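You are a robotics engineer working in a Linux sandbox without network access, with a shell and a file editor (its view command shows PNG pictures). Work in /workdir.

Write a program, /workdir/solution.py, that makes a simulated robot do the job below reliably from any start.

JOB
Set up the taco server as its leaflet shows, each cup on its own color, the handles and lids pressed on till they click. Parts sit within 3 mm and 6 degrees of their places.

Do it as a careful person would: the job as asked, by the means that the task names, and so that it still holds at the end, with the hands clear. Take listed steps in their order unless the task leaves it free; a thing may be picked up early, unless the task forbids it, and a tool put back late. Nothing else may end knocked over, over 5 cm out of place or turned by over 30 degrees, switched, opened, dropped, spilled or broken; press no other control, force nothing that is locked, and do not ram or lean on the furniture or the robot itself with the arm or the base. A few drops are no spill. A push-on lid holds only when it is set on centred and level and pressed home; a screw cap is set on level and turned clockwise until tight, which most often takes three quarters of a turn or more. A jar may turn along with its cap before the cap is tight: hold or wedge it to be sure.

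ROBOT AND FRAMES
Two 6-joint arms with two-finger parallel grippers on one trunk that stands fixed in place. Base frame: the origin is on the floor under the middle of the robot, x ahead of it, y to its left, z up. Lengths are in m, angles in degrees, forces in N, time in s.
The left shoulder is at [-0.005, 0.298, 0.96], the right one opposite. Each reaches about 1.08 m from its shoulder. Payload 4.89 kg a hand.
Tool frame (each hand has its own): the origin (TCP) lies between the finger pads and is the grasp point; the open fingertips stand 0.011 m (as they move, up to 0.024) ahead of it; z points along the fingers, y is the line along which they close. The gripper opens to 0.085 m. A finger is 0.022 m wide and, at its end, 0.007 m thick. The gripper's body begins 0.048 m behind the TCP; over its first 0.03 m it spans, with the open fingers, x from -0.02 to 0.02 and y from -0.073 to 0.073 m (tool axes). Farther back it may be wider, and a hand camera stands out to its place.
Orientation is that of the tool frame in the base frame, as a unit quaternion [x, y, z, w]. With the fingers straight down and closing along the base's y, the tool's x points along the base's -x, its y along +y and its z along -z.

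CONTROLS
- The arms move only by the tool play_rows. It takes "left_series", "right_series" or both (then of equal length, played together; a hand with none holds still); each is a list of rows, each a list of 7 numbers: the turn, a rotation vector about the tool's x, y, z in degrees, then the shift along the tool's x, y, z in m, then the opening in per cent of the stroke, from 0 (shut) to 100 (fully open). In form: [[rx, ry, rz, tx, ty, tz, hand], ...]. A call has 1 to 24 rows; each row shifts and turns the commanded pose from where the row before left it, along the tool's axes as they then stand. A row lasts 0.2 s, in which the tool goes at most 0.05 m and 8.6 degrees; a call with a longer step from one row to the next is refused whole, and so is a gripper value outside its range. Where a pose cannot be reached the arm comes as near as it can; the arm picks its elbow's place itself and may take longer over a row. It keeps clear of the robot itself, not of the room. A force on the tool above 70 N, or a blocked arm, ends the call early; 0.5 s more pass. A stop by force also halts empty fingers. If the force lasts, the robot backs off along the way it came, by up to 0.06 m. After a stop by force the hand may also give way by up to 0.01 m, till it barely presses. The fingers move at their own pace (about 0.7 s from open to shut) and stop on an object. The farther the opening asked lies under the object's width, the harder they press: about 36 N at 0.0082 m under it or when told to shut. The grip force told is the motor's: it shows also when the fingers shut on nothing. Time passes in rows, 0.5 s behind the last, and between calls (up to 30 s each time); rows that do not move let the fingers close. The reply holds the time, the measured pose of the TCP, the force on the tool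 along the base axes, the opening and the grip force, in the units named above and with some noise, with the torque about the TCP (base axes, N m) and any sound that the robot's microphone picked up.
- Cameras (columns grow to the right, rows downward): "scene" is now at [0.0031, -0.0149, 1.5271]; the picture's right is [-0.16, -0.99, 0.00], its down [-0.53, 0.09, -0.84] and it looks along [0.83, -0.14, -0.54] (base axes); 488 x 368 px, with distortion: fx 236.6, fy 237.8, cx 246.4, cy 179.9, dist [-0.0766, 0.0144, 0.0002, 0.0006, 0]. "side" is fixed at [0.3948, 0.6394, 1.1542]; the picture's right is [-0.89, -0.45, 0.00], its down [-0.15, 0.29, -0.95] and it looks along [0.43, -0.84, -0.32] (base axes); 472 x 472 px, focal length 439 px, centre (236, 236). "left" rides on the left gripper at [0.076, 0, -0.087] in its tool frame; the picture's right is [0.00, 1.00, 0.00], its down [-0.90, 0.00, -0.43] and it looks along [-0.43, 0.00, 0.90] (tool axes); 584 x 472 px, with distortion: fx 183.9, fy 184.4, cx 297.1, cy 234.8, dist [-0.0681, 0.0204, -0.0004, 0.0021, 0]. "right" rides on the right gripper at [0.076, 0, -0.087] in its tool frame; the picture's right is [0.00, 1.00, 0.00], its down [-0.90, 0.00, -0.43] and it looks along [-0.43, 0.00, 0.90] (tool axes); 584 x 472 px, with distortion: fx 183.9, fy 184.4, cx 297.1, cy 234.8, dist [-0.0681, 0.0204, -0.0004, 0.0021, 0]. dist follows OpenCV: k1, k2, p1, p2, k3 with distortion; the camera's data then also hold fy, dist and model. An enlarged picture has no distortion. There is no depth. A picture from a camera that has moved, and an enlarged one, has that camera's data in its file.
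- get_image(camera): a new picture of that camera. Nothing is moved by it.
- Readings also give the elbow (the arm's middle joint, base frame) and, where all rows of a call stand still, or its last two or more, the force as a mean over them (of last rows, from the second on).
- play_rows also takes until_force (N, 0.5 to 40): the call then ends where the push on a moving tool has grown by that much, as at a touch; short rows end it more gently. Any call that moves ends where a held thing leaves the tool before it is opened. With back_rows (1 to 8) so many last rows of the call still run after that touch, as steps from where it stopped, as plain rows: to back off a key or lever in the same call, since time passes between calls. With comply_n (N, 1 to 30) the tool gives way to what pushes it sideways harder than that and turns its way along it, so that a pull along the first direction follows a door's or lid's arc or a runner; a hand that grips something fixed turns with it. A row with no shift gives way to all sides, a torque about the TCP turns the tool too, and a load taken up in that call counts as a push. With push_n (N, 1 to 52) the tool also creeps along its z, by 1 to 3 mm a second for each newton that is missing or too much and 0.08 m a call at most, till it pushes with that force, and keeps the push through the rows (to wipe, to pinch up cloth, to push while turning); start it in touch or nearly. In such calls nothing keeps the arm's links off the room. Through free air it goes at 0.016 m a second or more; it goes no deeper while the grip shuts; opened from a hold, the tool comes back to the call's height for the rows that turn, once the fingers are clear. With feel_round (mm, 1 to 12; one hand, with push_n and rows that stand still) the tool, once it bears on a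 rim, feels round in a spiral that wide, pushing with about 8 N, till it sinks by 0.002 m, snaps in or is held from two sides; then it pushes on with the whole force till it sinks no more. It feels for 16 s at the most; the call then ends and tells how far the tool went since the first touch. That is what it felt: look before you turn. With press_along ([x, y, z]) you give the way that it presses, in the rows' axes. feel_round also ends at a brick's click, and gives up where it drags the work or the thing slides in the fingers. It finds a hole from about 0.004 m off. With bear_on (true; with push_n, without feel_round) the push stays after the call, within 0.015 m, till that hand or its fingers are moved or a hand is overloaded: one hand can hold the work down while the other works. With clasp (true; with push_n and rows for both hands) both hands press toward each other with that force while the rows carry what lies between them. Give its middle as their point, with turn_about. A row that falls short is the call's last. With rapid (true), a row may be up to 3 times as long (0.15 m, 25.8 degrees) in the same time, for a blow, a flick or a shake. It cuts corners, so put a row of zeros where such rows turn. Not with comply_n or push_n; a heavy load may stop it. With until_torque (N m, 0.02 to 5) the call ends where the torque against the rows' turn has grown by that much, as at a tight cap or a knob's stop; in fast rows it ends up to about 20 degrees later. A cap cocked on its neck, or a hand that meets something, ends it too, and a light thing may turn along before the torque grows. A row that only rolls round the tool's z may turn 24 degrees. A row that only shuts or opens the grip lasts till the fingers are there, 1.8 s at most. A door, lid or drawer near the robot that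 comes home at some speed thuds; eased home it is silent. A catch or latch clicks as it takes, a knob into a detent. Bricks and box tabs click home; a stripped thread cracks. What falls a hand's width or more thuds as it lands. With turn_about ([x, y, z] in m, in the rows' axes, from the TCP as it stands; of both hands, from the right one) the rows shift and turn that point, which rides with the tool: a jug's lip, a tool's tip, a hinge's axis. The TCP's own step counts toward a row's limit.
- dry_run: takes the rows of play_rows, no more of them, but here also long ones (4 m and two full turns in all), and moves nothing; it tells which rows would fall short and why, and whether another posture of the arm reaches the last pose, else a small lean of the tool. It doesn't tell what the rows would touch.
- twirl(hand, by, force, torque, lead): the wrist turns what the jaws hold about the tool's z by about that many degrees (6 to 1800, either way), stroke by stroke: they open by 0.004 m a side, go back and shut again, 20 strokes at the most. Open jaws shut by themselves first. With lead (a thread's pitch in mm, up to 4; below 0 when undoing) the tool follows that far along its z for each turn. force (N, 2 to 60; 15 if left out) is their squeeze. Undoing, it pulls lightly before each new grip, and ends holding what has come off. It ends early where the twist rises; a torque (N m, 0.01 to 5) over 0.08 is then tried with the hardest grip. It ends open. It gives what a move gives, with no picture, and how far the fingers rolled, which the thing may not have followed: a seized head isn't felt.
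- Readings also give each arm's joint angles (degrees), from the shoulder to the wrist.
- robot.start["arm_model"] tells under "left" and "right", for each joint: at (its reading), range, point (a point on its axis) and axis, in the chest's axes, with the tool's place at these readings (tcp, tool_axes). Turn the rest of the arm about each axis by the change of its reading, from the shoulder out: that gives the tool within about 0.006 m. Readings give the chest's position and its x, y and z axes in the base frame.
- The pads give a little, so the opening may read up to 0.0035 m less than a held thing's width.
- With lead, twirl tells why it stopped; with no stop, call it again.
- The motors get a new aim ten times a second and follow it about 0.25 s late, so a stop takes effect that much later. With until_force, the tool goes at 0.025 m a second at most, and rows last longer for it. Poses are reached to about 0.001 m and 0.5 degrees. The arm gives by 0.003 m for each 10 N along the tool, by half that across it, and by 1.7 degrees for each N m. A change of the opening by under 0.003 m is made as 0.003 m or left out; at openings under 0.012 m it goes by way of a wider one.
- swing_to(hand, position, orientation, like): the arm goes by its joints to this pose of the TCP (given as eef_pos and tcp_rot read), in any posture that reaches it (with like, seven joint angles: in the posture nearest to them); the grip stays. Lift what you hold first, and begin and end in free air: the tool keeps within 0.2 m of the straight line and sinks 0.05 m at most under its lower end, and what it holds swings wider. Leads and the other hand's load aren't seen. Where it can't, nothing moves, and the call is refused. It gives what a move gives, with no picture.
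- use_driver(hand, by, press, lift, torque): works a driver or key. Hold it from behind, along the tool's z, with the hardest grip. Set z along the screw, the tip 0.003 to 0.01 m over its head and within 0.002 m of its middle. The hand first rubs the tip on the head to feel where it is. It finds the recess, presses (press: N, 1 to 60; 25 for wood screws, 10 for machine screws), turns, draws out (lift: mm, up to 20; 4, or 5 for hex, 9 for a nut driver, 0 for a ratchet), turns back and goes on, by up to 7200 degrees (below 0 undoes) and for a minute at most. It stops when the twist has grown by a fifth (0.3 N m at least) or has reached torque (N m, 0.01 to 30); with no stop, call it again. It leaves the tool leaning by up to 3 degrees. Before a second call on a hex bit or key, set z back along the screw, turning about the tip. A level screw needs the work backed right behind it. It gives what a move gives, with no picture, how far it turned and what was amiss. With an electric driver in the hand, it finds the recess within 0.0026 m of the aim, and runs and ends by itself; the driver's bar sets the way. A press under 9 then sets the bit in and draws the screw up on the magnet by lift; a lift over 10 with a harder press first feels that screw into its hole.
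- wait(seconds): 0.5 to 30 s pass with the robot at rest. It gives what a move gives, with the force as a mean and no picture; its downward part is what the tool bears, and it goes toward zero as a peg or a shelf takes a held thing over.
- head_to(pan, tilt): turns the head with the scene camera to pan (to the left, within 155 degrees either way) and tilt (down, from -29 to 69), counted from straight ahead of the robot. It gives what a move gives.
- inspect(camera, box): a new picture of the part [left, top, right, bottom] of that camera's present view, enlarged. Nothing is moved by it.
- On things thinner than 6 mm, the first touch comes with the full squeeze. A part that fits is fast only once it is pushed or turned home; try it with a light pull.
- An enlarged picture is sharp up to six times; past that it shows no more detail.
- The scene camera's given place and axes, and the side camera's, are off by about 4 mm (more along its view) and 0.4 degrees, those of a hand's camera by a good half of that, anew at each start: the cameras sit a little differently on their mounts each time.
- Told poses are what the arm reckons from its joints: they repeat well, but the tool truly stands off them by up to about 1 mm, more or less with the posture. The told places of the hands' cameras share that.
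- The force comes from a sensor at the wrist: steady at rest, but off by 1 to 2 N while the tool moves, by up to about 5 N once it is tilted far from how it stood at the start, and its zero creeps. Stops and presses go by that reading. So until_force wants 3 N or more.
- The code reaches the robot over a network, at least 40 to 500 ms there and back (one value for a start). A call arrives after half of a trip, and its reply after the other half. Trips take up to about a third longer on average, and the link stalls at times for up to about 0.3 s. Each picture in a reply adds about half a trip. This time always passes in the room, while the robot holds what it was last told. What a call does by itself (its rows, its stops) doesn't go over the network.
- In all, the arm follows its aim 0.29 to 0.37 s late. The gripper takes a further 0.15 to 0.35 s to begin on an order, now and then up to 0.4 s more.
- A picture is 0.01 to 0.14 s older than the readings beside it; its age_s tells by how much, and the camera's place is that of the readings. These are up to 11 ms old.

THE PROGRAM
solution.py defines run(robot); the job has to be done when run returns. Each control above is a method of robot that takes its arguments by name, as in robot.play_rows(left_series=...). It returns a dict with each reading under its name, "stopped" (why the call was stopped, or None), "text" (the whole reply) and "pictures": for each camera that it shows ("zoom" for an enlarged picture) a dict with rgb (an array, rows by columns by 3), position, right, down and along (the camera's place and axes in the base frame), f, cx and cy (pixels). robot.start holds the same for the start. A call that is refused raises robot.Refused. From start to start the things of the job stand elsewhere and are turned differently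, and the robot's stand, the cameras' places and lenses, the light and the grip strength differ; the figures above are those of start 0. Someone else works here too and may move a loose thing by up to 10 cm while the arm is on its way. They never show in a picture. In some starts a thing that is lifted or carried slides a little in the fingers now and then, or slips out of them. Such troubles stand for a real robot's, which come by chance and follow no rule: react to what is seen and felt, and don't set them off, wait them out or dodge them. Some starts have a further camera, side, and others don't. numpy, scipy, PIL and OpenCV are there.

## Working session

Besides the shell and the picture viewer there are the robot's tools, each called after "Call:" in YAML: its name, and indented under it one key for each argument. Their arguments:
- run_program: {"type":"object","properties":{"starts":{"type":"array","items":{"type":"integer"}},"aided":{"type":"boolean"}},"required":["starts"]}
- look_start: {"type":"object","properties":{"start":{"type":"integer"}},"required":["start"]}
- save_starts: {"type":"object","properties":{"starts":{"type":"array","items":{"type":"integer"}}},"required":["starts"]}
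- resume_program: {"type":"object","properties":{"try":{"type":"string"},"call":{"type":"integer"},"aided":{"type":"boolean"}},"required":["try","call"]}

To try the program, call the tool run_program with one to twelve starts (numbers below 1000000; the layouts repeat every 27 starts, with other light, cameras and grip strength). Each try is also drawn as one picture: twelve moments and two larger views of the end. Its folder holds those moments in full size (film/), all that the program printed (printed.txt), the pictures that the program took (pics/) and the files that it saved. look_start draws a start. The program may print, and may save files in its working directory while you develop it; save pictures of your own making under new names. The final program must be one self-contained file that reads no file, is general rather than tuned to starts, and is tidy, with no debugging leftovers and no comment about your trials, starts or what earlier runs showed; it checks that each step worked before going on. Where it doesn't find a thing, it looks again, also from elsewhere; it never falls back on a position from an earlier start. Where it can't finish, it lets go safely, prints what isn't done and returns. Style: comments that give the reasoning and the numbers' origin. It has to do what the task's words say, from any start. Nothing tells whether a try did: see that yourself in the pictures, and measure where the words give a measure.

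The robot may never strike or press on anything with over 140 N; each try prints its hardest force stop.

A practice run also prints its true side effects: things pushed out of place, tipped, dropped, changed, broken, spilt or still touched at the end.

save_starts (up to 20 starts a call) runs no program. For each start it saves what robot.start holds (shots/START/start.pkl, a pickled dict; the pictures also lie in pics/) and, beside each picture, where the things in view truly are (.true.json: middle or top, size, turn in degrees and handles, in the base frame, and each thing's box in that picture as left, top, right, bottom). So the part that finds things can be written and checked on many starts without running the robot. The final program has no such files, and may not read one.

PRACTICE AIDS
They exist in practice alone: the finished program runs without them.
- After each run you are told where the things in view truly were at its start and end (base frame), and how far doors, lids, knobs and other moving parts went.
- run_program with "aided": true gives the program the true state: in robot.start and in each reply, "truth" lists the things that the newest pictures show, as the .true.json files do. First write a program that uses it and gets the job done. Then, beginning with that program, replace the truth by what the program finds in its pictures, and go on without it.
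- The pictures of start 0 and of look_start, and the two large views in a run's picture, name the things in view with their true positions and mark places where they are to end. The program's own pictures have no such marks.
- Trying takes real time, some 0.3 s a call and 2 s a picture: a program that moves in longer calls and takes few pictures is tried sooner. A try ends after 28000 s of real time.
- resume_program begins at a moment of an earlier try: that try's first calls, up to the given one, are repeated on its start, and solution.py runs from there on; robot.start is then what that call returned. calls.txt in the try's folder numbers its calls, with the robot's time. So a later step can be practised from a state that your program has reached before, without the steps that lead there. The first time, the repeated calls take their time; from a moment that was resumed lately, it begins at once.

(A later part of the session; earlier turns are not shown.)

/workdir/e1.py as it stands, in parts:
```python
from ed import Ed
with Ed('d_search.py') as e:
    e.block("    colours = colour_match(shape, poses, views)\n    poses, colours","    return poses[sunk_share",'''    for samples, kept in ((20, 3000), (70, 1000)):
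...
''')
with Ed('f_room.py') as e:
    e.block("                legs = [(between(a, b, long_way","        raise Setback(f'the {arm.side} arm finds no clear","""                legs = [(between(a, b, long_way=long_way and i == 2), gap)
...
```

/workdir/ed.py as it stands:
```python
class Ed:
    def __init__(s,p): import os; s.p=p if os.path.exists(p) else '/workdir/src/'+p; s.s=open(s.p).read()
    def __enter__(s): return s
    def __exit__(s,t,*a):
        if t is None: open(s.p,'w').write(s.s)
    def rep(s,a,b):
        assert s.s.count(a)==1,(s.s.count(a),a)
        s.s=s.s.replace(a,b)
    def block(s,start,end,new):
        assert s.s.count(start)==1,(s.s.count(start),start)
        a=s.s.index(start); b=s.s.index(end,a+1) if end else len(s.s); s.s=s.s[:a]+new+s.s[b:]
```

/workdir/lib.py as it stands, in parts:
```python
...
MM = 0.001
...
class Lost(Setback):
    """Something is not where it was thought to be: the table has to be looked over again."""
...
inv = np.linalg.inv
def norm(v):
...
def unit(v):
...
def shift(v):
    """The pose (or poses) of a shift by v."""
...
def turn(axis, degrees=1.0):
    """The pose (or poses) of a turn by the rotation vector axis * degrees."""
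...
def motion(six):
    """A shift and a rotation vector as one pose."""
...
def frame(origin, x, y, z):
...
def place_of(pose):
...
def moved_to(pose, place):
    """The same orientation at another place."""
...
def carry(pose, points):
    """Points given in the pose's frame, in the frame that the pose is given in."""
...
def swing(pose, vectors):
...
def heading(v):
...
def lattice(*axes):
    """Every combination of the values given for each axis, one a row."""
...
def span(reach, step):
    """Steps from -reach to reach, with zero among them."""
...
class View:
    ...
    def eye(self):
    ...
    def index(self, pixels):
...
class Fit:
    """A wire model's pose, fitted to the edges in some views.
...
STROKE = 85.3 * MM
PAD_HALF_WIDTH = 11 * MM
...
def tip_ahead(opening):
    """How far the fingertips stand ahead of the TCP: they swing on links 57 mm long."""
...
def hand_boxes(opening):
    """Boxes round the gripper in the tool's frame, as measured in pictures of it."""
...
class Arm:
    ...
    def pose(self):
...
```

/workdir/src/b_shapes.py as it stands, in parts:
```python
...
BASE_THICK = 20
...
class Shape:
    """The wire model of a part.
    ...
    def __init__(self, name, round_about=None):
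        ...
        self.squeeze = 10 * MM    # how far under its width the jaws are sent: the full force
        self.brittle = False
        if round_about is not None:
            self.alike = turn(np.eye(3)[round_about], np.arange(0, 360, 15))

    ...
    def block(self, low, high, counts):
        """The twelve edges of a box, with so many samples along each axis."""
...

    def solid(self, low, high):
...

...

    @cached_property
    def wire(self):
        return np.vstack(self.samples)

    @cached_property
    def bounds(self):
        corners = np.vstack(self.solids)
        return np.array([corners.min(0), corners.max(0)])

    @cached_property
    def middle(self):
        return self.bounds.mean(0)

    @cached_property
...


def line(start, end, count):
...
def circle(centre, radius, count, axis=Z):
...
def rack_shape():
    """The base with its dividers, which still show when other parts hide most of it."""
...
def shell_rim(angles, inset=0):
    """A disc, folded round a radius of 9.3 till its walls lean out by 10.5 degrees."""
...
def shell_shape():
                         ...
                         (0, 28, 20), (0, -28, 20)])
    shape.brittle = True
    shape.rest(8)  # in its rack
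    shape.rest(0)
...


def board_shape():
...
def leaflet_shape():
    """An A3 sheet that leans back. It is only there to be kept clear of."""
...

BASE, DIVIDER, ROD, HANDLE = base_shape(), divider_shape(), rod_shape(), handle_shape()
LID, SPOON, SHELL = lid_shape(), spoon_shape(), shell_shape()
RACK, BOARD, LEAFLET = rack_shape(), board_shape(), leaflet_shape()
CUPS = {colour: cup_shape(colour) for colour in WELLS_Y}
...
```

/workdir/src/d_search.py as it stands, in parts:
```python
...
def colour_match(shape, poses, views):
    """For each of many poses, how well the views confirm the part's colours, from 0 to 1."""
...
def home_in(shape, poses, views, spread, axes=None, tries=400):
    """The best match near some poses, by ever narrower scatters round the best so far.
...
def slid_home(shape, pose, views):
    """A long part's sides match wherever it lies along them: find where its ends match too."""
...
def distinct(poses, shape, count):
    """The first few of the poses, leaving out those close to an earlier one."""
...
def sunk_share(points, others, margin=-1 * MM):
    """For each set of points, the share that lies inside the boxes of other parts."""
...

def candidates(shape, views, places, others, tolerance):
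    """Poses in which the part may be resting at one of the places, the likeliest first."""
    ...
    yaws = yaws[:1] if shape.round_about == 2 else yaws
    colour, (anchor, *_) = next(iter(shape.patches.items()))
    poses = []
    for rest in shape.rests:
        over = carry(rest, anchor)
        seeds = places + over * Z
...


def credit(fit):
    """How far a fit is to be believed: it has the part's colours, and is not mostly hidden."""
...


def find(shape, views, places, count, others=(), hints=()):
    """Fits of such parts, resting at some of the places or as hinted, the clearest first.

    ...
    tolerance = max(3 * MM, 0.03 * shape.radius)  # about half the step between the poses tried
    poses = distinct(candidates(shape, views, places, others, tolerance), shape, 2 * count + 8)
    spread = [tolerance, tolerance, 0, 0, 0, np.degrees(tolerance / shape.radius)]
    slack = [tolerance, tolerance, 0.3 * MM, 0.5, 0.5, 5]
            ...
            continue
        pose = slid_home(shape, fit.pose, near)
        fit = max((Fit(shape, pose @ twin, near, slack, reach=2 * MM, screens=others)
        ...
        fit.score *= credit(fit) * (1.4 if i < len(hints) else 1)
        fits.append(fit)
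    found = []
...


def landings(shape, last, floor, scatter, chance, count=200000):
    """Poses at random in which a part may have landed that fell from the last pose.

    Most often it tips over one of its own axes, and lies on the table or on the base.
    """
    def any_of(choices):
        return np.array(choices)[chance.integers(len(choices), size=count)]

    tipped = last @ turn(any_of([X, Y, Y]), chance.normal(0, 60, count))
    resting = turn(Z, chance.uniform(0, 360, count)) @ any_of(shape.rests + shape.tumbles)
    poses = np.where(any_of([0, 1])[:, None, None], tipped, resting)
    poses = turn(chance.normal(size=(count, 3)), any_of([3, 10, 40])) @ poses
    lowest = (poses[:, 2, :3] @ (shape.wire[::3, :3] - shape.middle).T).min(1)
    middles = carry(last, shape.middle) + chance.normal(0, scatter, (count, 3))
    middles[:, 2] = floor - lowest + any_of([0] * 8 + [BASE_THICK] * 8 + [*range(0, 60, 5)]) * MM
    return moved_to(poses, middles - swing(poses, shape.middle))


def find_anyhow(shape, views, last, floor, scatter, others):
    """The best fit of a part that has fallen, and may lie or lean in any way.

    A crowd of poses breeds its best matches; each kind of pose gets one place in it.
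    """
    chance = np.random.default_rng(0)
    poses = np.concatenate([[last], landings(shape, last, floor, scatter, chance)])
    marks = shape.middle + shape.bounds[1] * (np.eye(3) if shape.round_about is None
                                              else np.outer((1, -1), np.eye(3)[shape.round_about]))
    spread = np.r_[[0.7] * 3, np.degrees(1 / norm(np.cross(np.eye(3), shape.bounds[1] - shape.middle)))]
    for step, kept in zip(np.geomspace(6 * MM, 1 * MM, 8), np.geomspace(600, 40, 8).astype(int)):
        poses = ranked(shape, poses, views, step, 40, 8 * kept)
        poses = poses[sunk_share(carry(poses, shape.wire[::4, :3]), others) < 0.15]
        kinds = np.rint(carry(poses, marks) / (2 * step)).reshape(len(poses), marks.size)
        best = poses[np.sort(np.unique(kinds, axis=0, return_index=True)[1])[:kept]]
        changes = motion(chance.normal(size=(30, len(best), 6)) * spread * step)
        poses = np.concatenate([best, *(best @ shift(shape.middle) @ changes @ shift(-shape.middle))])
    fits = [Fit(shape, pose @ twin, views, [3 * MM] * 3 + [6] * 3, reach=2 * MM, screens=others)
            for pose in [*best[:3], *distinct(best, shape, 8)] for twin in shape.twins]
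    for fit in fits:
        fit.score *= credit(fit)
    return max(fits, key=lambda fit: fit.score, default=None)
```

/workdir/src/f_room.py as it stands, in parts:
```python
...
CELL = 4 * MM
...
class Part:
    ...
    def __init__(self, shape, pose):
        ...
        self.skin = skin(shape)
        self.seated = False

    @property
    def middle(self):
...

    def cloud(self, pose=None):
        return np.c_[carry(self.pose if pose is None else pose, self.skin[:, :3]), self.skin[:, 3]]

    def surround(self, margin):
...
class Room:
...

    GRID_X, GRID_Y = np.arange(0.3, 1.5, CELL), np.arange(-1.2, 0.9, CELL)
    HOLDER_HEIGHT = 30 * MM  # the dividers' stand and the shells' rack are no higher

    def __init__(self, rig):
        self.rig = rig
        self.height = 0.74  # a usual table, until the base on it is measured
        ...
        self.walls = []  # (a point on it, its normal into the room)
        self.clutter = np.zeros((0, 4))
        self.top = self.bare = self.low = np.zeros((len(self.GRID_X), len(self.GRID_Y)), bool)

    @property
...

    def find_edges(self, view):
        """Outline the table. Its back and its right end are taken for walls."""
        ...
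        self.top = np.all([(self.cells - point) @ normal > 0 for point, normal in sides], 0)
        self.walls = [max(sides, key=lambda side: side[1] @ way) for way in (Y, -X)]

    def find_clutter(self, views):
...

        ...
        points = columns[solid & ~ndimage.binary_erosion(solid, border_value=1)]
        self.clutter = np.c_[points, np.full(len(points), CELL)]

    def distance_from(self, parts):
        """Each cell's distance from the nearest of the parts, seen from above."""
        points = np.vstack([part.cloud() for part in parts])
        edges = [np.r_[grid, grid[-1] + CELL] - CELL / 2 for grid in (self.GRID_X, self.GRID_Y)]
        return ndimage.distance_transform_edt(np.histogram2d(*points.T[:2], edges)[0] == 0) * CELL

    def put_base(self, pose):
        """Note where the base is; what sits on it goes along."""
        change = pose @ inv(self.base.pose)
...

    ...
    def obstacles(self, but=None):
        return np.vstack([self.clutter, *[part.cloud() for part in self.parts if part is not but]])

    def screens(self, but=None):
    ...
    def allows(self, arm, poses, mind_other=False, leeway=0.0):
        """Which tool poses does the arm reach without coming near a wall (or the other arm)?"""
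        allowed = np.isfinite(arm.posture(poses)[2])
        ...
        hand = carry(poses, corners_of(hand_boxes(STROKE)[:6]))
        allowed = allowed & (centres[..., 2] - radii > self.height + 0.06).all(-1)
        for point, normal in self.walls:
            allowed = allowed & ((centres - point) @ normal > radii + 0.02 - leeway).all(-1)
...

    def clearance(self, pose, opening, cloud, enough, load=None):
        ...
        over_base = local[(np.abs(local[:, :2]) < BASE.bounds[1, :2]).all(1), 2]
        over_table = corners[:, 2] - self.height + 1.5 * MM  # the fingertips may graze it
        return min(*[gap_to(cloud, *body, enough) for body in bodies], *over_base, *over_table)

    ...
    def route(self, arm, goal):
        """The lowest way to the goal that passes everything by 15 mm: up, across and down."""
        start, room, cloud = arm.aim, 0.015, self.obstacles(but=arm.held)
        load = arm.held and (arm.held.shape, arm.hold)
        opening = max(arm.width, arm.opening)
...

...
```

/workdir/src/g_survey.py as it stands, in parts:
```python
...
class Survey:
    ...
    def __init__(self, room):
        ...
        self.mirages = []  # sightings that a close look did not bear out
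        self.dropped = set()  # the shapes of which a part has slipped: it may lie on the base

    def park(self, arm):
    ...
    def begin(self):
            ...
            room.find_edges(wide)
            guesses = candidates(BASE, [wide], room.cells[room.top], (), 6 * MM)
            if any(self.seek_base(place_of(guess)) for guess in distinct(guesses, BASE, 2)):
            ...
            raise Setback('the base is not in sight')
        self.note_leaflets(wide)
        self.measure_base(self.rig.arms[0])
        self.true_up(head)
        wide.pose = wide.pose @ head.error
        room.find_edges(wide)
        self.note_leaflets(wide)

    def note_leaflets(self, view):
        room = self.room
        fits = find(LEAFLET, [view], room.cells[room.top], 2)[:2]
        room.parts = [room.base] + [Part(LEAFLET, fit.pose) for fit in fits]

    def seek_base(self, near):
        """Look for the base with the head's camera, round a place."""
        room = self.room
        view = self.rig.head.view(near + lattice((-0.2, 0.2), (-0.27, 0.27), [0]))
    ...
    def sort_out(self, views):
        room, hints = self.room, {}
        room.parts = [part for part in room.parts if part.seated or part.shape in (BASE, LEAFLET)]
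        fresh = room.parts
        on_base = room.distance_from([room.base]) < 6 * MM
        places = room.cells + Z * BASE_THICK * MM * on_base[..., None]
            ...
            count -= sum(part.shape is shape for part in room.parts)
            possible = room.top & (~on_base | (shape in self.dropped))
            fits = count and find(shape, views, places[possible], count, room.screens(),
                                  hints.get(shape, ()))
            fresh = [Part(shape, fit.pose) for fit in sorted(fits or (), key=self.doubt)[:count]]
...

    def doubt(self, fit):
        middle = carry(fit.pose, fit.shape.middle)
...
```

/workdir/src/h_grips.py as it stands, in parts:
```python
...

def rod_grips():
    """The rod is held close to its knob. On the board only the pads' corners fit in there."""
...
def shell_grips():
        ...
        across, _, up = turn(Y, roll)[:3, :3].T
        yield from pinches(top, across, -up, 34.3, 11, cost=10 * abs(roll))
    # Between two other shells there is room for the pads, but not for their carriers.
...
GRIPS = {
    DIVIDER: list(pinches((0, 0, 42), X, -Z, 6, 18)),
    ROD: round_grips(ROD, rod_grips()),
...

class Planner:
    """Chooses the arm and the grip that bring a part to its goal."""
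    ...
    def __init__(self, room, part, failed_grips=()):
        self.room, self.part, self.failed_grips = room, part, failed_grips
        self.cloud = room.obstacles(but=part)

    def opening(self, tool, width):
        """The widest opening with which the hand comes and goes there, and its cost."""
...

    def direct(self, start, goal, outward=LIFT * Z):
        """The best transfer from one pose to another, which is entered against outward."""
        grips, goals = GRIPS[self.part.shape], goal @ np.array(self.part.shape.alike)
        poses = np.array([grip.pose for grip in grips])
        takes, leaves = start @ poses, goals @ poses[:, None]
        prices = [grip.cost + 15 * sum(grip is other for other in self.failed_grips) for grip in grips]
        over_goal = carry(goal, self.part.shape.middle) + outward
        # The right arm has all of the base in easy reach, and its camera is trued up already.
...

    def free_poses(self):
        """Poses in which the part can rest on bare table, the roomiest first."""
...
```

View /workdir/pics/a.png

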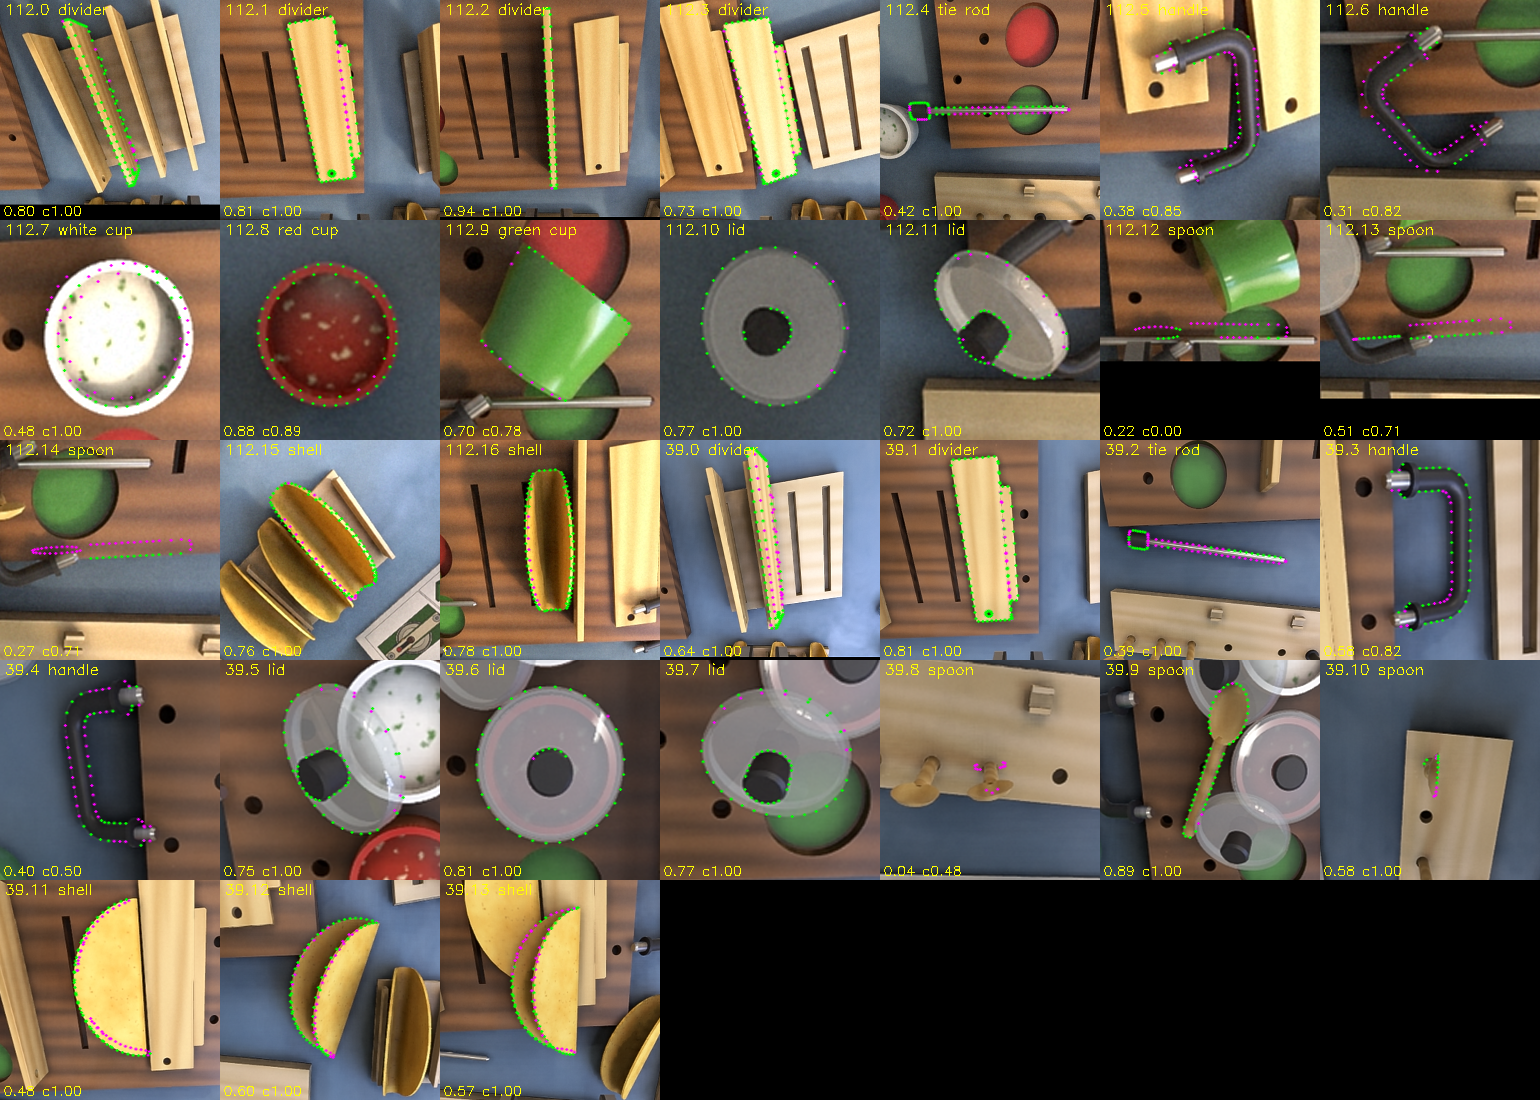

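```bash
cd /workdir && python3 - <<'E'
from ed import Ed
with Ed('b_shapes.py') as e:
    e.rep("""        self.brittle = False
""","""        self.brittle = False
        self.give = 0.0           # how far it rocks aside, without harm, in its place
""")
    e.rep("""    @cached_property
    def bounds(self):""",'''    @cached_property
    def body(self):
        """Points that fill the part."""
        points = [self.wire[self.wire[:, 12] == 0, :3]]
        for low, high in self.solids:
            grid = lattice(*[np.linspace(a, b, int((b - a) / (3 * MM)) + 2) for a, b in zip(low, high)])
            if self.round_about is not None:
                grid = grid[norm(np.delete(grid, self.round_about, 1)) <= high[1]]
            points.append(grid)
        return np.vstack(points)

    @cached_property
    def bounds(self):''')
    e.rep("""    shape.brittle = True
""","""    rim = shell_rim(np.linspace(-90, 90, 91))
    shape.body = np.linspace(rim, rim * (1, -1, 1), 31).reshape(-1, 3)
    shape.brittle, shape.give = True, 1.2 * MM
""")
    e.rep("""BASE, DIVIDER, ROD, HANDLE =""",'''def edge_shape():
    """A stretch of the table's front edge; x runs into the table."""
    shape = Shape('edge of the table')
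    shape.edge(line((0, -300, 0), (0, 300, 0), 60))
    shape.solid((0, -300, -2), (2, 300, 0))
    return shape


BASE, DIVIDER, ROD, HANDLE =''')
    e.rep("RACK, BOARD, LEAFLET = rack_shape(), board_shape(), leaflet_shape()","RACK, BOARD, LEAFLET, EDGE = rack_shape(), board_shape(), leaflet_shape(), edge_shape()")
with Ed('d_search.py') as e:
    e.block("def candidates(","    colour, (anchor",'''def candidates(shape, rests, views, places, others, tolerance):
    """Poses in which the part may be resting at one of the places, the likeliest first."""
    yaws = np.arange(0, 360 / len(shape.alike) / len(shape.twins) if len(rests) == 1 else 360,
                     min(np.degrees(2.5 * tolerance / shape.radius), 20))
    yaws = yaws[:1] if shape.round_about == 2 and len(rests) == 1 else yaws
''')
    e.rep("    for rest in shape.rests:\n","    for rest in rests:\n")
    e.rep("def find(shape, views, places, count, others=(), hints=()):","def find(shape, views, places, count, others=(), hints=(), tumbled=False):")
    e.rep("""    poses = distinct(candidates(shape, views, places, others, tolerance), shape, 2 * count + 8)
""","""    rests = shape.rests + shape.tumbles * tumbled
    poses = distinct(candidates(shape, rests, views, places, others, tolerance), shape, 2 * count + 8)
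""")
    e.block("def landings(",None,'''def landings(shape, last, floor, scatter, chance, count=200000):
    """Poses at random in which a part may have landed that fell from the last pose.

    Most often it stays upright or tips over one of its own axes, on the table or on the base.
    """
    def any_of(choices):
        return np.array(choices)[chance.integers(len(choices), size=count)]

    tipped = last @ turn(any_of([X, Y, Y]), chance.normal(0, any_of([0, 60, 60, 60])))
    resting = turn(Z, chance.uniform(0, 360, count)) @ any_of(shape.rests + shape.tumbles)
    poses = np.where(any_of([0, 1])[:, None, None], tipped, resting)
    poses = turn(chance.normal(size=(count, 3)), any_of([3, 10, 40])) @ poses
    middles = carry(last, shape.middle) + chance.normal(0, scatter * any_of([0.3, 1, 1]), (3, count)).T
    middles[:, 2] = floor + any_of([0] * 8 + [BASE_THICK] * 8 + [*range(0, 60, 5)]) * MM
    middles[:, 2] -= (poses[:, 2, :3] @ (shape.wire[::4, :3] - shape.middle).T).min(1)
    return moved_to(poses, middles - swing(poses, shape.middle))


def find_anyhow(shape, views, last, floor, scatter, screens, solids):
    """Fits of a part that has fallen, and may lie or lean in any way outside the solids.

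    A crowd of poses breeds its best matches; each kind of pose gets one place in it.
    """
    chance = np.random.default_rng(0)
    poses = np.concatenate([[last], landings(shape, last, floor, scatter, chance)])
    half, axes = shape.bounds[1] - shape.middle, np.eye(3)
    spread = np.r_[[0.7] * 3, np.degrees(1 / norm(np.cross(axes, half)))]
    if shape.round_about is not None:
        axes = np.outer((1, -1), axes[shape.round_about])
    marks = shape.middle + half * axes
    for step, kept in zip(np.geomspace(6 * MM, 1 * MM, 8), np.geomspace(600, 40, 8).astype(int)):
        poses = ranked(shape, poses, views, step, 40, 8 * kept)
        poses = poses[sunk_share(carry(poses, shape.wire[::2, :3]), solids, 1 * MM) < 0.4]
        kinds = np.rint(carry(poses, marks) / (2 * step)).reshape(len(poses), marks.size)
        best = poses[np.sort(np.unique(kinds, axis=0, return_index=True)[1])[:kept]]
        changes = motion(chance.normal(size=(30, kept, 6)) * spread * step)[:, :len(best)]
        poses = np.concatenate([best, *(best @ shift(shape.middle) @ changes @ shift(-shape.middle))])
    return [free_fit(shape, pose, views, screens) for pose in [*best[:3], *distinct(best, shape, 8)]]


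def free_fit(shape, pose, views, screens, slack=(3 * MM, 3 * MM, 3 * MM, 6, 6, 6)):
    """Fit a part either way round. It counts for less without its colours, or if mostly hidden."""
    fit = max((Fit(shape, pose @ twin, views, slack, reach=2 * MM, screens=screens)
               for twin in shape.twins), key=lambda fit: fit.score)
    in_sight = np.any([trace.shown for trace in fit.traces], 0).mean()
    fit.score *= colour_match(shape, fit.pose[None], views)[0] * min(in_sight / 0.5, 1)
    return fit


''')
    e.block("def credit(fit)","def find(shape","")
    e.block("        pose = slid_home(shape, fit.pose, near)","        fits.append(fit)","""        fit = free_fit(shape, slid_home(shape, fit.pose, near), near, others, slack)
        fit.score *= 1.4 if i < len(hints) else 1
""")
    # free_fit belongs before find
    i=e.s.index("def free_fit("); f=e.s[i:]; e.s=e.s[:i]; e.rep("def find(shape",f+"def find(shape")
with Ed('f_room.py') as e:
    e.rep("""        self.seated = False
""","""        self.seated = False
        self.astray = False  # has it fallen, so that it may lie or lean in any way?
""")
    e.rep("""    def cloud(self, pose=None):
        return np.c_[carry(self.pose if pose is None else pose, self.skin[:, :3]), self.skin[:, 3]]
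""","""    def cloud(self):
        return np.c_[carry(self.pose, self.skin[:, :3]), self.skin[:, 3] - self.shape.give * self.seated]
""")
    e.rep("""    HOLDER_HEIGHT = 30 * MM  # the dividers' stand and the shells' rack are no higher
""","""    HOLDER_HEIGHT = 30 * MM  # the dividers' stand and the shells' rack are no higher
    POST_HEIGHT = 0.22       # a strange thing may carry posts that are too thin to be mapped
    LINK_DISC = cv2.getStructuringElement(cv2.MORPH_ELLIPSE, (29, 29))  # a link's width, in cells
""")
    e.rep("""        self.clutter = np.zeros((0, 4))
        self.top = self.bare = self.low = np.zeros((len(self.GRID_X), len(self.GRID_Y)), bool)
""","""        self.front = np.eye(4)  # the pose of the table's front edge
        self.clutter = np.zeros((0, 4))
        self.roof = np.zeros((len(self.GRID_X), len(self.GRID_Y)))  # the arms' links stay over it
        self.top = self.bare = self.low = self.strange = self.roof > 0
""")
    e.rep('''    def find_edges(self, view):''','''    def cell_of(self, points):
        """The indices of the cells under some points."""
        steps = np.rint((points[..., :2] - (self.GRID_X[0], self.GRID_Y[0])) / CELL).astype(int)
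        return tuple(np.moveaxis(np.clip(steps, 0, np.array(self.top.shape) - 1), -1, 0))

    def find_edges(self, view):''')
    e.rep("""        self.walls = [max(sides, key=lambda side: side[1] @ way) for way in (Y, -X)]
""",'''        *self.walls, (point, normal) = [max(sides, key=lambda side: side[1] @ way) for way in (Y, -X, X)]
        self.put_front(point, normal)

    def put_front(self, point, normal):
        self.front = shift((*point[:2], self.height)) @ turn(Z, heading(normal))
        self.top = self.top & ((self.cells - place_of(self.front)) @ normal > 0)
''')
    e.rep("""        self.clutter = np.c_[points, np.full(len(points), CELL)]
""",'''        self.clutter = np.c_[points, np.full(len(points), CELL)]
        strange = self.top & ~self.bare & ~self.low & (self.distance_from(self.parts) > 0.06)
        self.strange = ndimage.binary_opening(strange, iterations=4)

    def map_roof(self):
        """Note for each cell how high things stand within a link's radius of it."""
        roof, cloud = self.height * self.top + self.POST_HEIGHT * self.strange, self.obstacles()
        np.maximum.at(roof, self.cell_of(cloud), cloud[:, 2])
        self.roof = cv2.dilate(roof, self.LINK_DISC)
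''')
    e.block("        points = np.vstack([part.cloud() for part in parts])","\n    def put_base","""        free = np.ones_like(self.top)
        free[self.cell_of(np.vstack([part.cloud() for part in parts]))] = False
        return ndimage.distance_transform_edt(free) * CELL
""")
    e.rep("""        return np.vstack([self.clutter, *[part.cloud() for part in self.parts if part is not but]])
""",'''        """Points, each with a radius, on all that stands on the table and along its front edge."""
        apart = [but, *[arm.held for arm in self.rig.arms]]
        edge = carry(self.front, lattice([0], span(0.8, CELL), [-CELL]))
        return np.vstack([self.clutter, np.c_[edge, np.zeros(len(edge))],
                          *[part.cloud() for part in self.parts if part not in apart]])
''')
    e.rep("""        allowed = allowed & (centres[..., 2] - radii > self.height + 0.06).all(-1)
""","""        allowed = allowed & (centres[..., 2] - radii > self.roof[self.cell_of(centres)] + 0.02 - leeway).all(-1)
""")
    e.rep('"""Which tool poses does the arm reach without coming near a wall (or the other arm)?"""','"""Which tool poses does the arm reach with its links clear of the room (and the other arm)?"""')
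    e.rep("""        over_table = corners[:, 2] - self.height + 1.5 * MM  # the fingertips may graze it
""","""        local = carry(inv(self.front), corners)
        over_table = local[local[:, 0] > -2 * MM, 2] + 1.5 * MM  # the fingertips may graze it
""")
    e.rep("""        start, room, cloud = arm.aim, 0.015, self.obstacles(but=arm.held)
""","""        self.map_roof()
        start, room, cloud = arm.aim, 0.015, self.obstacles()
""")
with Ed('g_survey.py') as e:
    e.rep("guesses = candidates(BASE, [wide]","guesses = candidates(BASE, BASE.rests, [wide]")
    e.rep("""        self.dropped = set()  # the shapes of which a part has slipped: it may lie on the base
""","""        self.missed = set()  # the shapes of which a part went missing: it may have tumbled
""")
    e.rep("""        self.note_leaflets(wide)

    def note_leaflets""",'''        self.note_leaflets(wide)
        self.measure_front(self.rig.arms[0])

    def measure_front(self, arm):
        """Measure the table's front edge from above: the head takes its face for more table."""
        room = self.room
        edge = room.front @ shift(carry(inv(room.front), room.base.middle) * Y + 0.01 * X)
        room.travel(arm, room.lookout(arm, carry(edge, 0.08 * X), 0.3))
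        view = arm.camera.view(carry(edge, EDGE.bounds))
        edge = home_in(EDGE, edge[None], [view], (0.01, 0, 0, 0, 0, 0.5))
        fit = Fit(EDGE, edge, [view], (0.01, 1e-5, 1e-5, 1e-3, 1e-3, 1))
        if fit.score > 0.5:
            room.put_front(place_of(fit.pose), swing(fit.pose, X))

    def note_leaflets''')
    e.rep("""        room.parts = [part for part in room.parts if part.seated or part.shape in (BASE, LEAFLET)]
""","""        room.parts = [part for part in room.parts
                      if part.seated or part.astray or part.shape in (BASE, LEAFLET)]
""")
    e.rep("(shape in self.dropped))","(shape in self.missed))")
    e.rep("hints.get(shape, ()))","hints.get(shape, ()), shape in self.missed)")
    e.rep("""    def doubt(self, fit):""",'''    def views_round(self, points, distance, sides):
        """Views of some points from the head, and from the right hand on so many sides."""
        room, arm, views = self.room, self.rig.arms[0], []
        self.park(self.rig.other(arm))
        for toward in unit(circle(-Z, 0.5, sides)[1:]):
            room.travel(arm, room.lookout(arm, points.mean(0), distance, toward))
            views.append(arm.camera.view(points))
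        views.append(self.rig.head.view(points))
        for view in views:
            view.block(room.screens())
        return views

    def trace(self, part):
        """Find out how a part lies that has fallen, looking ever farther round where it fell."""
        room, shape, last, near = self.room, part.shape, part.pose, part.middle * (1, 1, 0)
        room.parts.remove(part)
        screens = room.screens()
        # It may have dropped into a hole of the base or of the board.
        solids = [(other.pose, other.shape.solids) for other in room.parts
                  if other.shape not in (BASE, BOARD)]
        for scatter in (0.03, 0.05, 0.08):
            wide = 0.05 + 3 * scatter
            views = self.views_round(near + lattice((-wide, wide), (-wide, wide), [room.height + 0.02]),
                                     0.25, 5)
            fits = find_anyhow(shape, views, last, room.height, scatter, screens, solids)
            if fits:
                part.pose = min(fits, key=self.doubt).pose
                fit = free_fit(shape, part.pose, self.views_round(part.surround(0.01), 0.22, 3), screens)
                if self.doubt(fit) < -0.3:
                    part.pose = fit.pose
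                    room.parts.append(part)
                    return
                self.mirages.append(Part(shape, fit.pose))
        raise Lost(f'the fallen {shape.name} is not in sight')

    def doubt(self, fit):''')
with Ed('h_grips.py') as e:
    e.rep("""def rod_grips():""",'''def divider_grips():
    for y, bite in lattice((0, -45, 45), (18, 13, 8)):
        yield from pinches((0, y, 42), X, -Z, 6, bite, cost=abs(y) + 6 * (18 - bite))


def rod_grips():''')
    e.rep("list(pinches((0, 0, 42), X, -Z, 6, 18))","list(divider_grips())")
    e.rep("yield from pinches(top, across, -up, 34.3, 11, cost=10 * abs(roll))","yield from pinches(top, across, -up, 34.3 * up[2], 11, span(60, 7.5), 10 * abs(roll))")
    e.rep("""class Planner:""",'''def grip_on(body, tip):
    """What pads that reach to tip do to some points, all in the tool's axes.

    Gives the middle and the width of what they pinch and how far from opposite they
    bear on it, or nothing if they would only meet a slope.
    """
    def pinched(inset):
        return body[(np.abs(body[:, 0] - tip[0]) < PAD_HALF_WIDTH - inset) & (body[:, 2] < tip[2] - inset)]

    points, core = pinched(0), pinched(2.5 * MM)
    if len(core) < 4 or np.ptp(core[:, 1]) < max(np.ptp(points[:, 1]) - 1.2 * MM, 3 * MM):
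        return None
    low, high = points[:, 1].min(), points[:, 1].max()
    one, other = points[points[:, 1] < low + 0.7 * MM], points[points[:, 1] > high - 0.7 * MM]
    askew = np.maximum(one.min(0) - other.max(0), other.min(0) - one.max(0)).clip(0)[::2]
    return (low + high) / 2, high - low, norm(askew) / (high - low)


def makeshift_grips(part):
    """Grips from above on a part that lies anyhow. They do for moving it to a handier place."""
    body = carry(part.pose, part.shape.body) - part.middle
    axes = part.pose[:3, :3].T
    ways = np.vstack([axes, axes * (1, 1, 0), np.cross(axes, Z)])
    ways = unit(ways[(norm(ways) > 0.3) & (np.abs(ways[:, 2]) < 0.7)])
    ways = ways[~np.triu(np.abs(ways @ ways.T) > 0.998, 1).any(0)]  # each of them once
    for across, tilt in itertools.product(ways, span(40, 20)):
        along = swing(turn(across, tilt), unit(across[2] * across - Z))
        axes = frame(part.middle, np.cross(across, along), across, along)
        local = body @ axes[:3, :3]
        for x in span(part.shape.radius, 8 * MM):
            under = local[np.abs(local[:, 0] - x) < PAD_HALF_WIDTH]
            for bite in np.r_[4:9, 10:32:2] * MM if len(under) else ():
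                depth = under[:, 2].min() + bite
                y, width, askew = grip_on(under, (x, 0, depth)) or (0, STROKE, 1)
                if width > STROKE - 4 * MM or askew > 0.6 or (part.shape.brittle and width < 12 * MM):
                    continue  # rubber holds up to 30 degrees askew; a thin thing gets the full squeeze
                tool = shift((x, y, depth - tip_ahead(width)))
                if gap_to(np.c_[local, 0 * local[:, 0]], tool, hand_boxes(width + 3 * MM), MM) > 0:
                    cost = 100 + 150 * askew + abs(x) / MM + tilt ** 2 / 50 + 0.2 / bite
                    for spin in (0, 180):
                        yield Grip(inv(part.pose) @ axes @ tool @ turn(Z, spin), width, cost)


class Planner:''')
    e.rep("""        self.cloud = room.obstacles(but=part)
""","""        self.cloud = room.obstacles(but=part)
        room.map_roof()
""")
    e.rep('''    def direct(self, start, goal, outward=LIFT * Z):
        """The best transfer from one pose to another, which is entered against outward."""
        grips, goals = GRIPS[self.part.shape], goal @ np.array(self.part.shape.alike)
''','''    def direct(self, start, goal, outward=LIFT * Z, grips=None):
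        """The best transfer from one pose to another, which is entered against outward."""
        grips, goals = grips or GRIPS[self.part.shape], goal @ np.array(self.part.shape.alike)
''')
    e.rep("15 * sum(grip is other for other in self.failed_grips) for grip in grips]\n","""15 * sum(np.allclose(grip.pose, other.pose, atol=5e-3)
                                       for other in self.failed_grips) for grip in grips]
""")
    e.block("    def free_poses(self):",None,'''    def roomiest(self, poses, free, needed, count):
        """Some of the poses, each in another place, with the most free cells round the part."""
        room, shape = self.room, self.part.shape
        others = [part for part in room.parts if part is not self.part]
        space = np.minimum(ndimage.distance_transform_edt(free) * CELL, room.distance_from(others))
        space[norm(room.cells - room.rig.arms[0].root) > 0.95] = 0
        space = space[room.cell_of(carry(poses, shape.wire[::3, :3]))].min(1)
        return distinct(poses[np.argsort(-space)[:np.count_nonzero(space > needed)]], shape, count)

    def free_poses(self, rest):
        """Poses on bare table in which the part is turned as in a rest, but for its heading."""
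        room, shape = self.room, self.part.shape
        yaws = turn(Z, np.arange(0, 360, 30)) @ self.grounded(rest)
        spots = shift(room.cells[::6, ::6][room.bare[::6, ::6]])
        poses = self.roomiest((spots[:, None] @ yaws).reshape(-1, 4, 4), room.bare, 0.02, 40)
        # The way round matters to the grips, though not to the room that the part takes.
        return [*poses, *(moved_to(turn(Z, 180) @ poses, place_of(poses)) if shape is None else ())]

    def edge_poses(self, rest):
        """Poses in which the part juts out over the table's front, so that a finger gets under it."""
        room = self.room
        yaws = turn(Z, np.arange(0, 360, 90)) @ self.grounded(rest)
        spots = room.front @ shift(lattice([8 * MM], span(0.8, 0.03), [0]))
        return self.roomiest((spots[:, None] @ yaws).reshape(-1, 4, 4), room.bare | ~room.top, 0.01, 40)
''')
E
```

```text
(no output)
```

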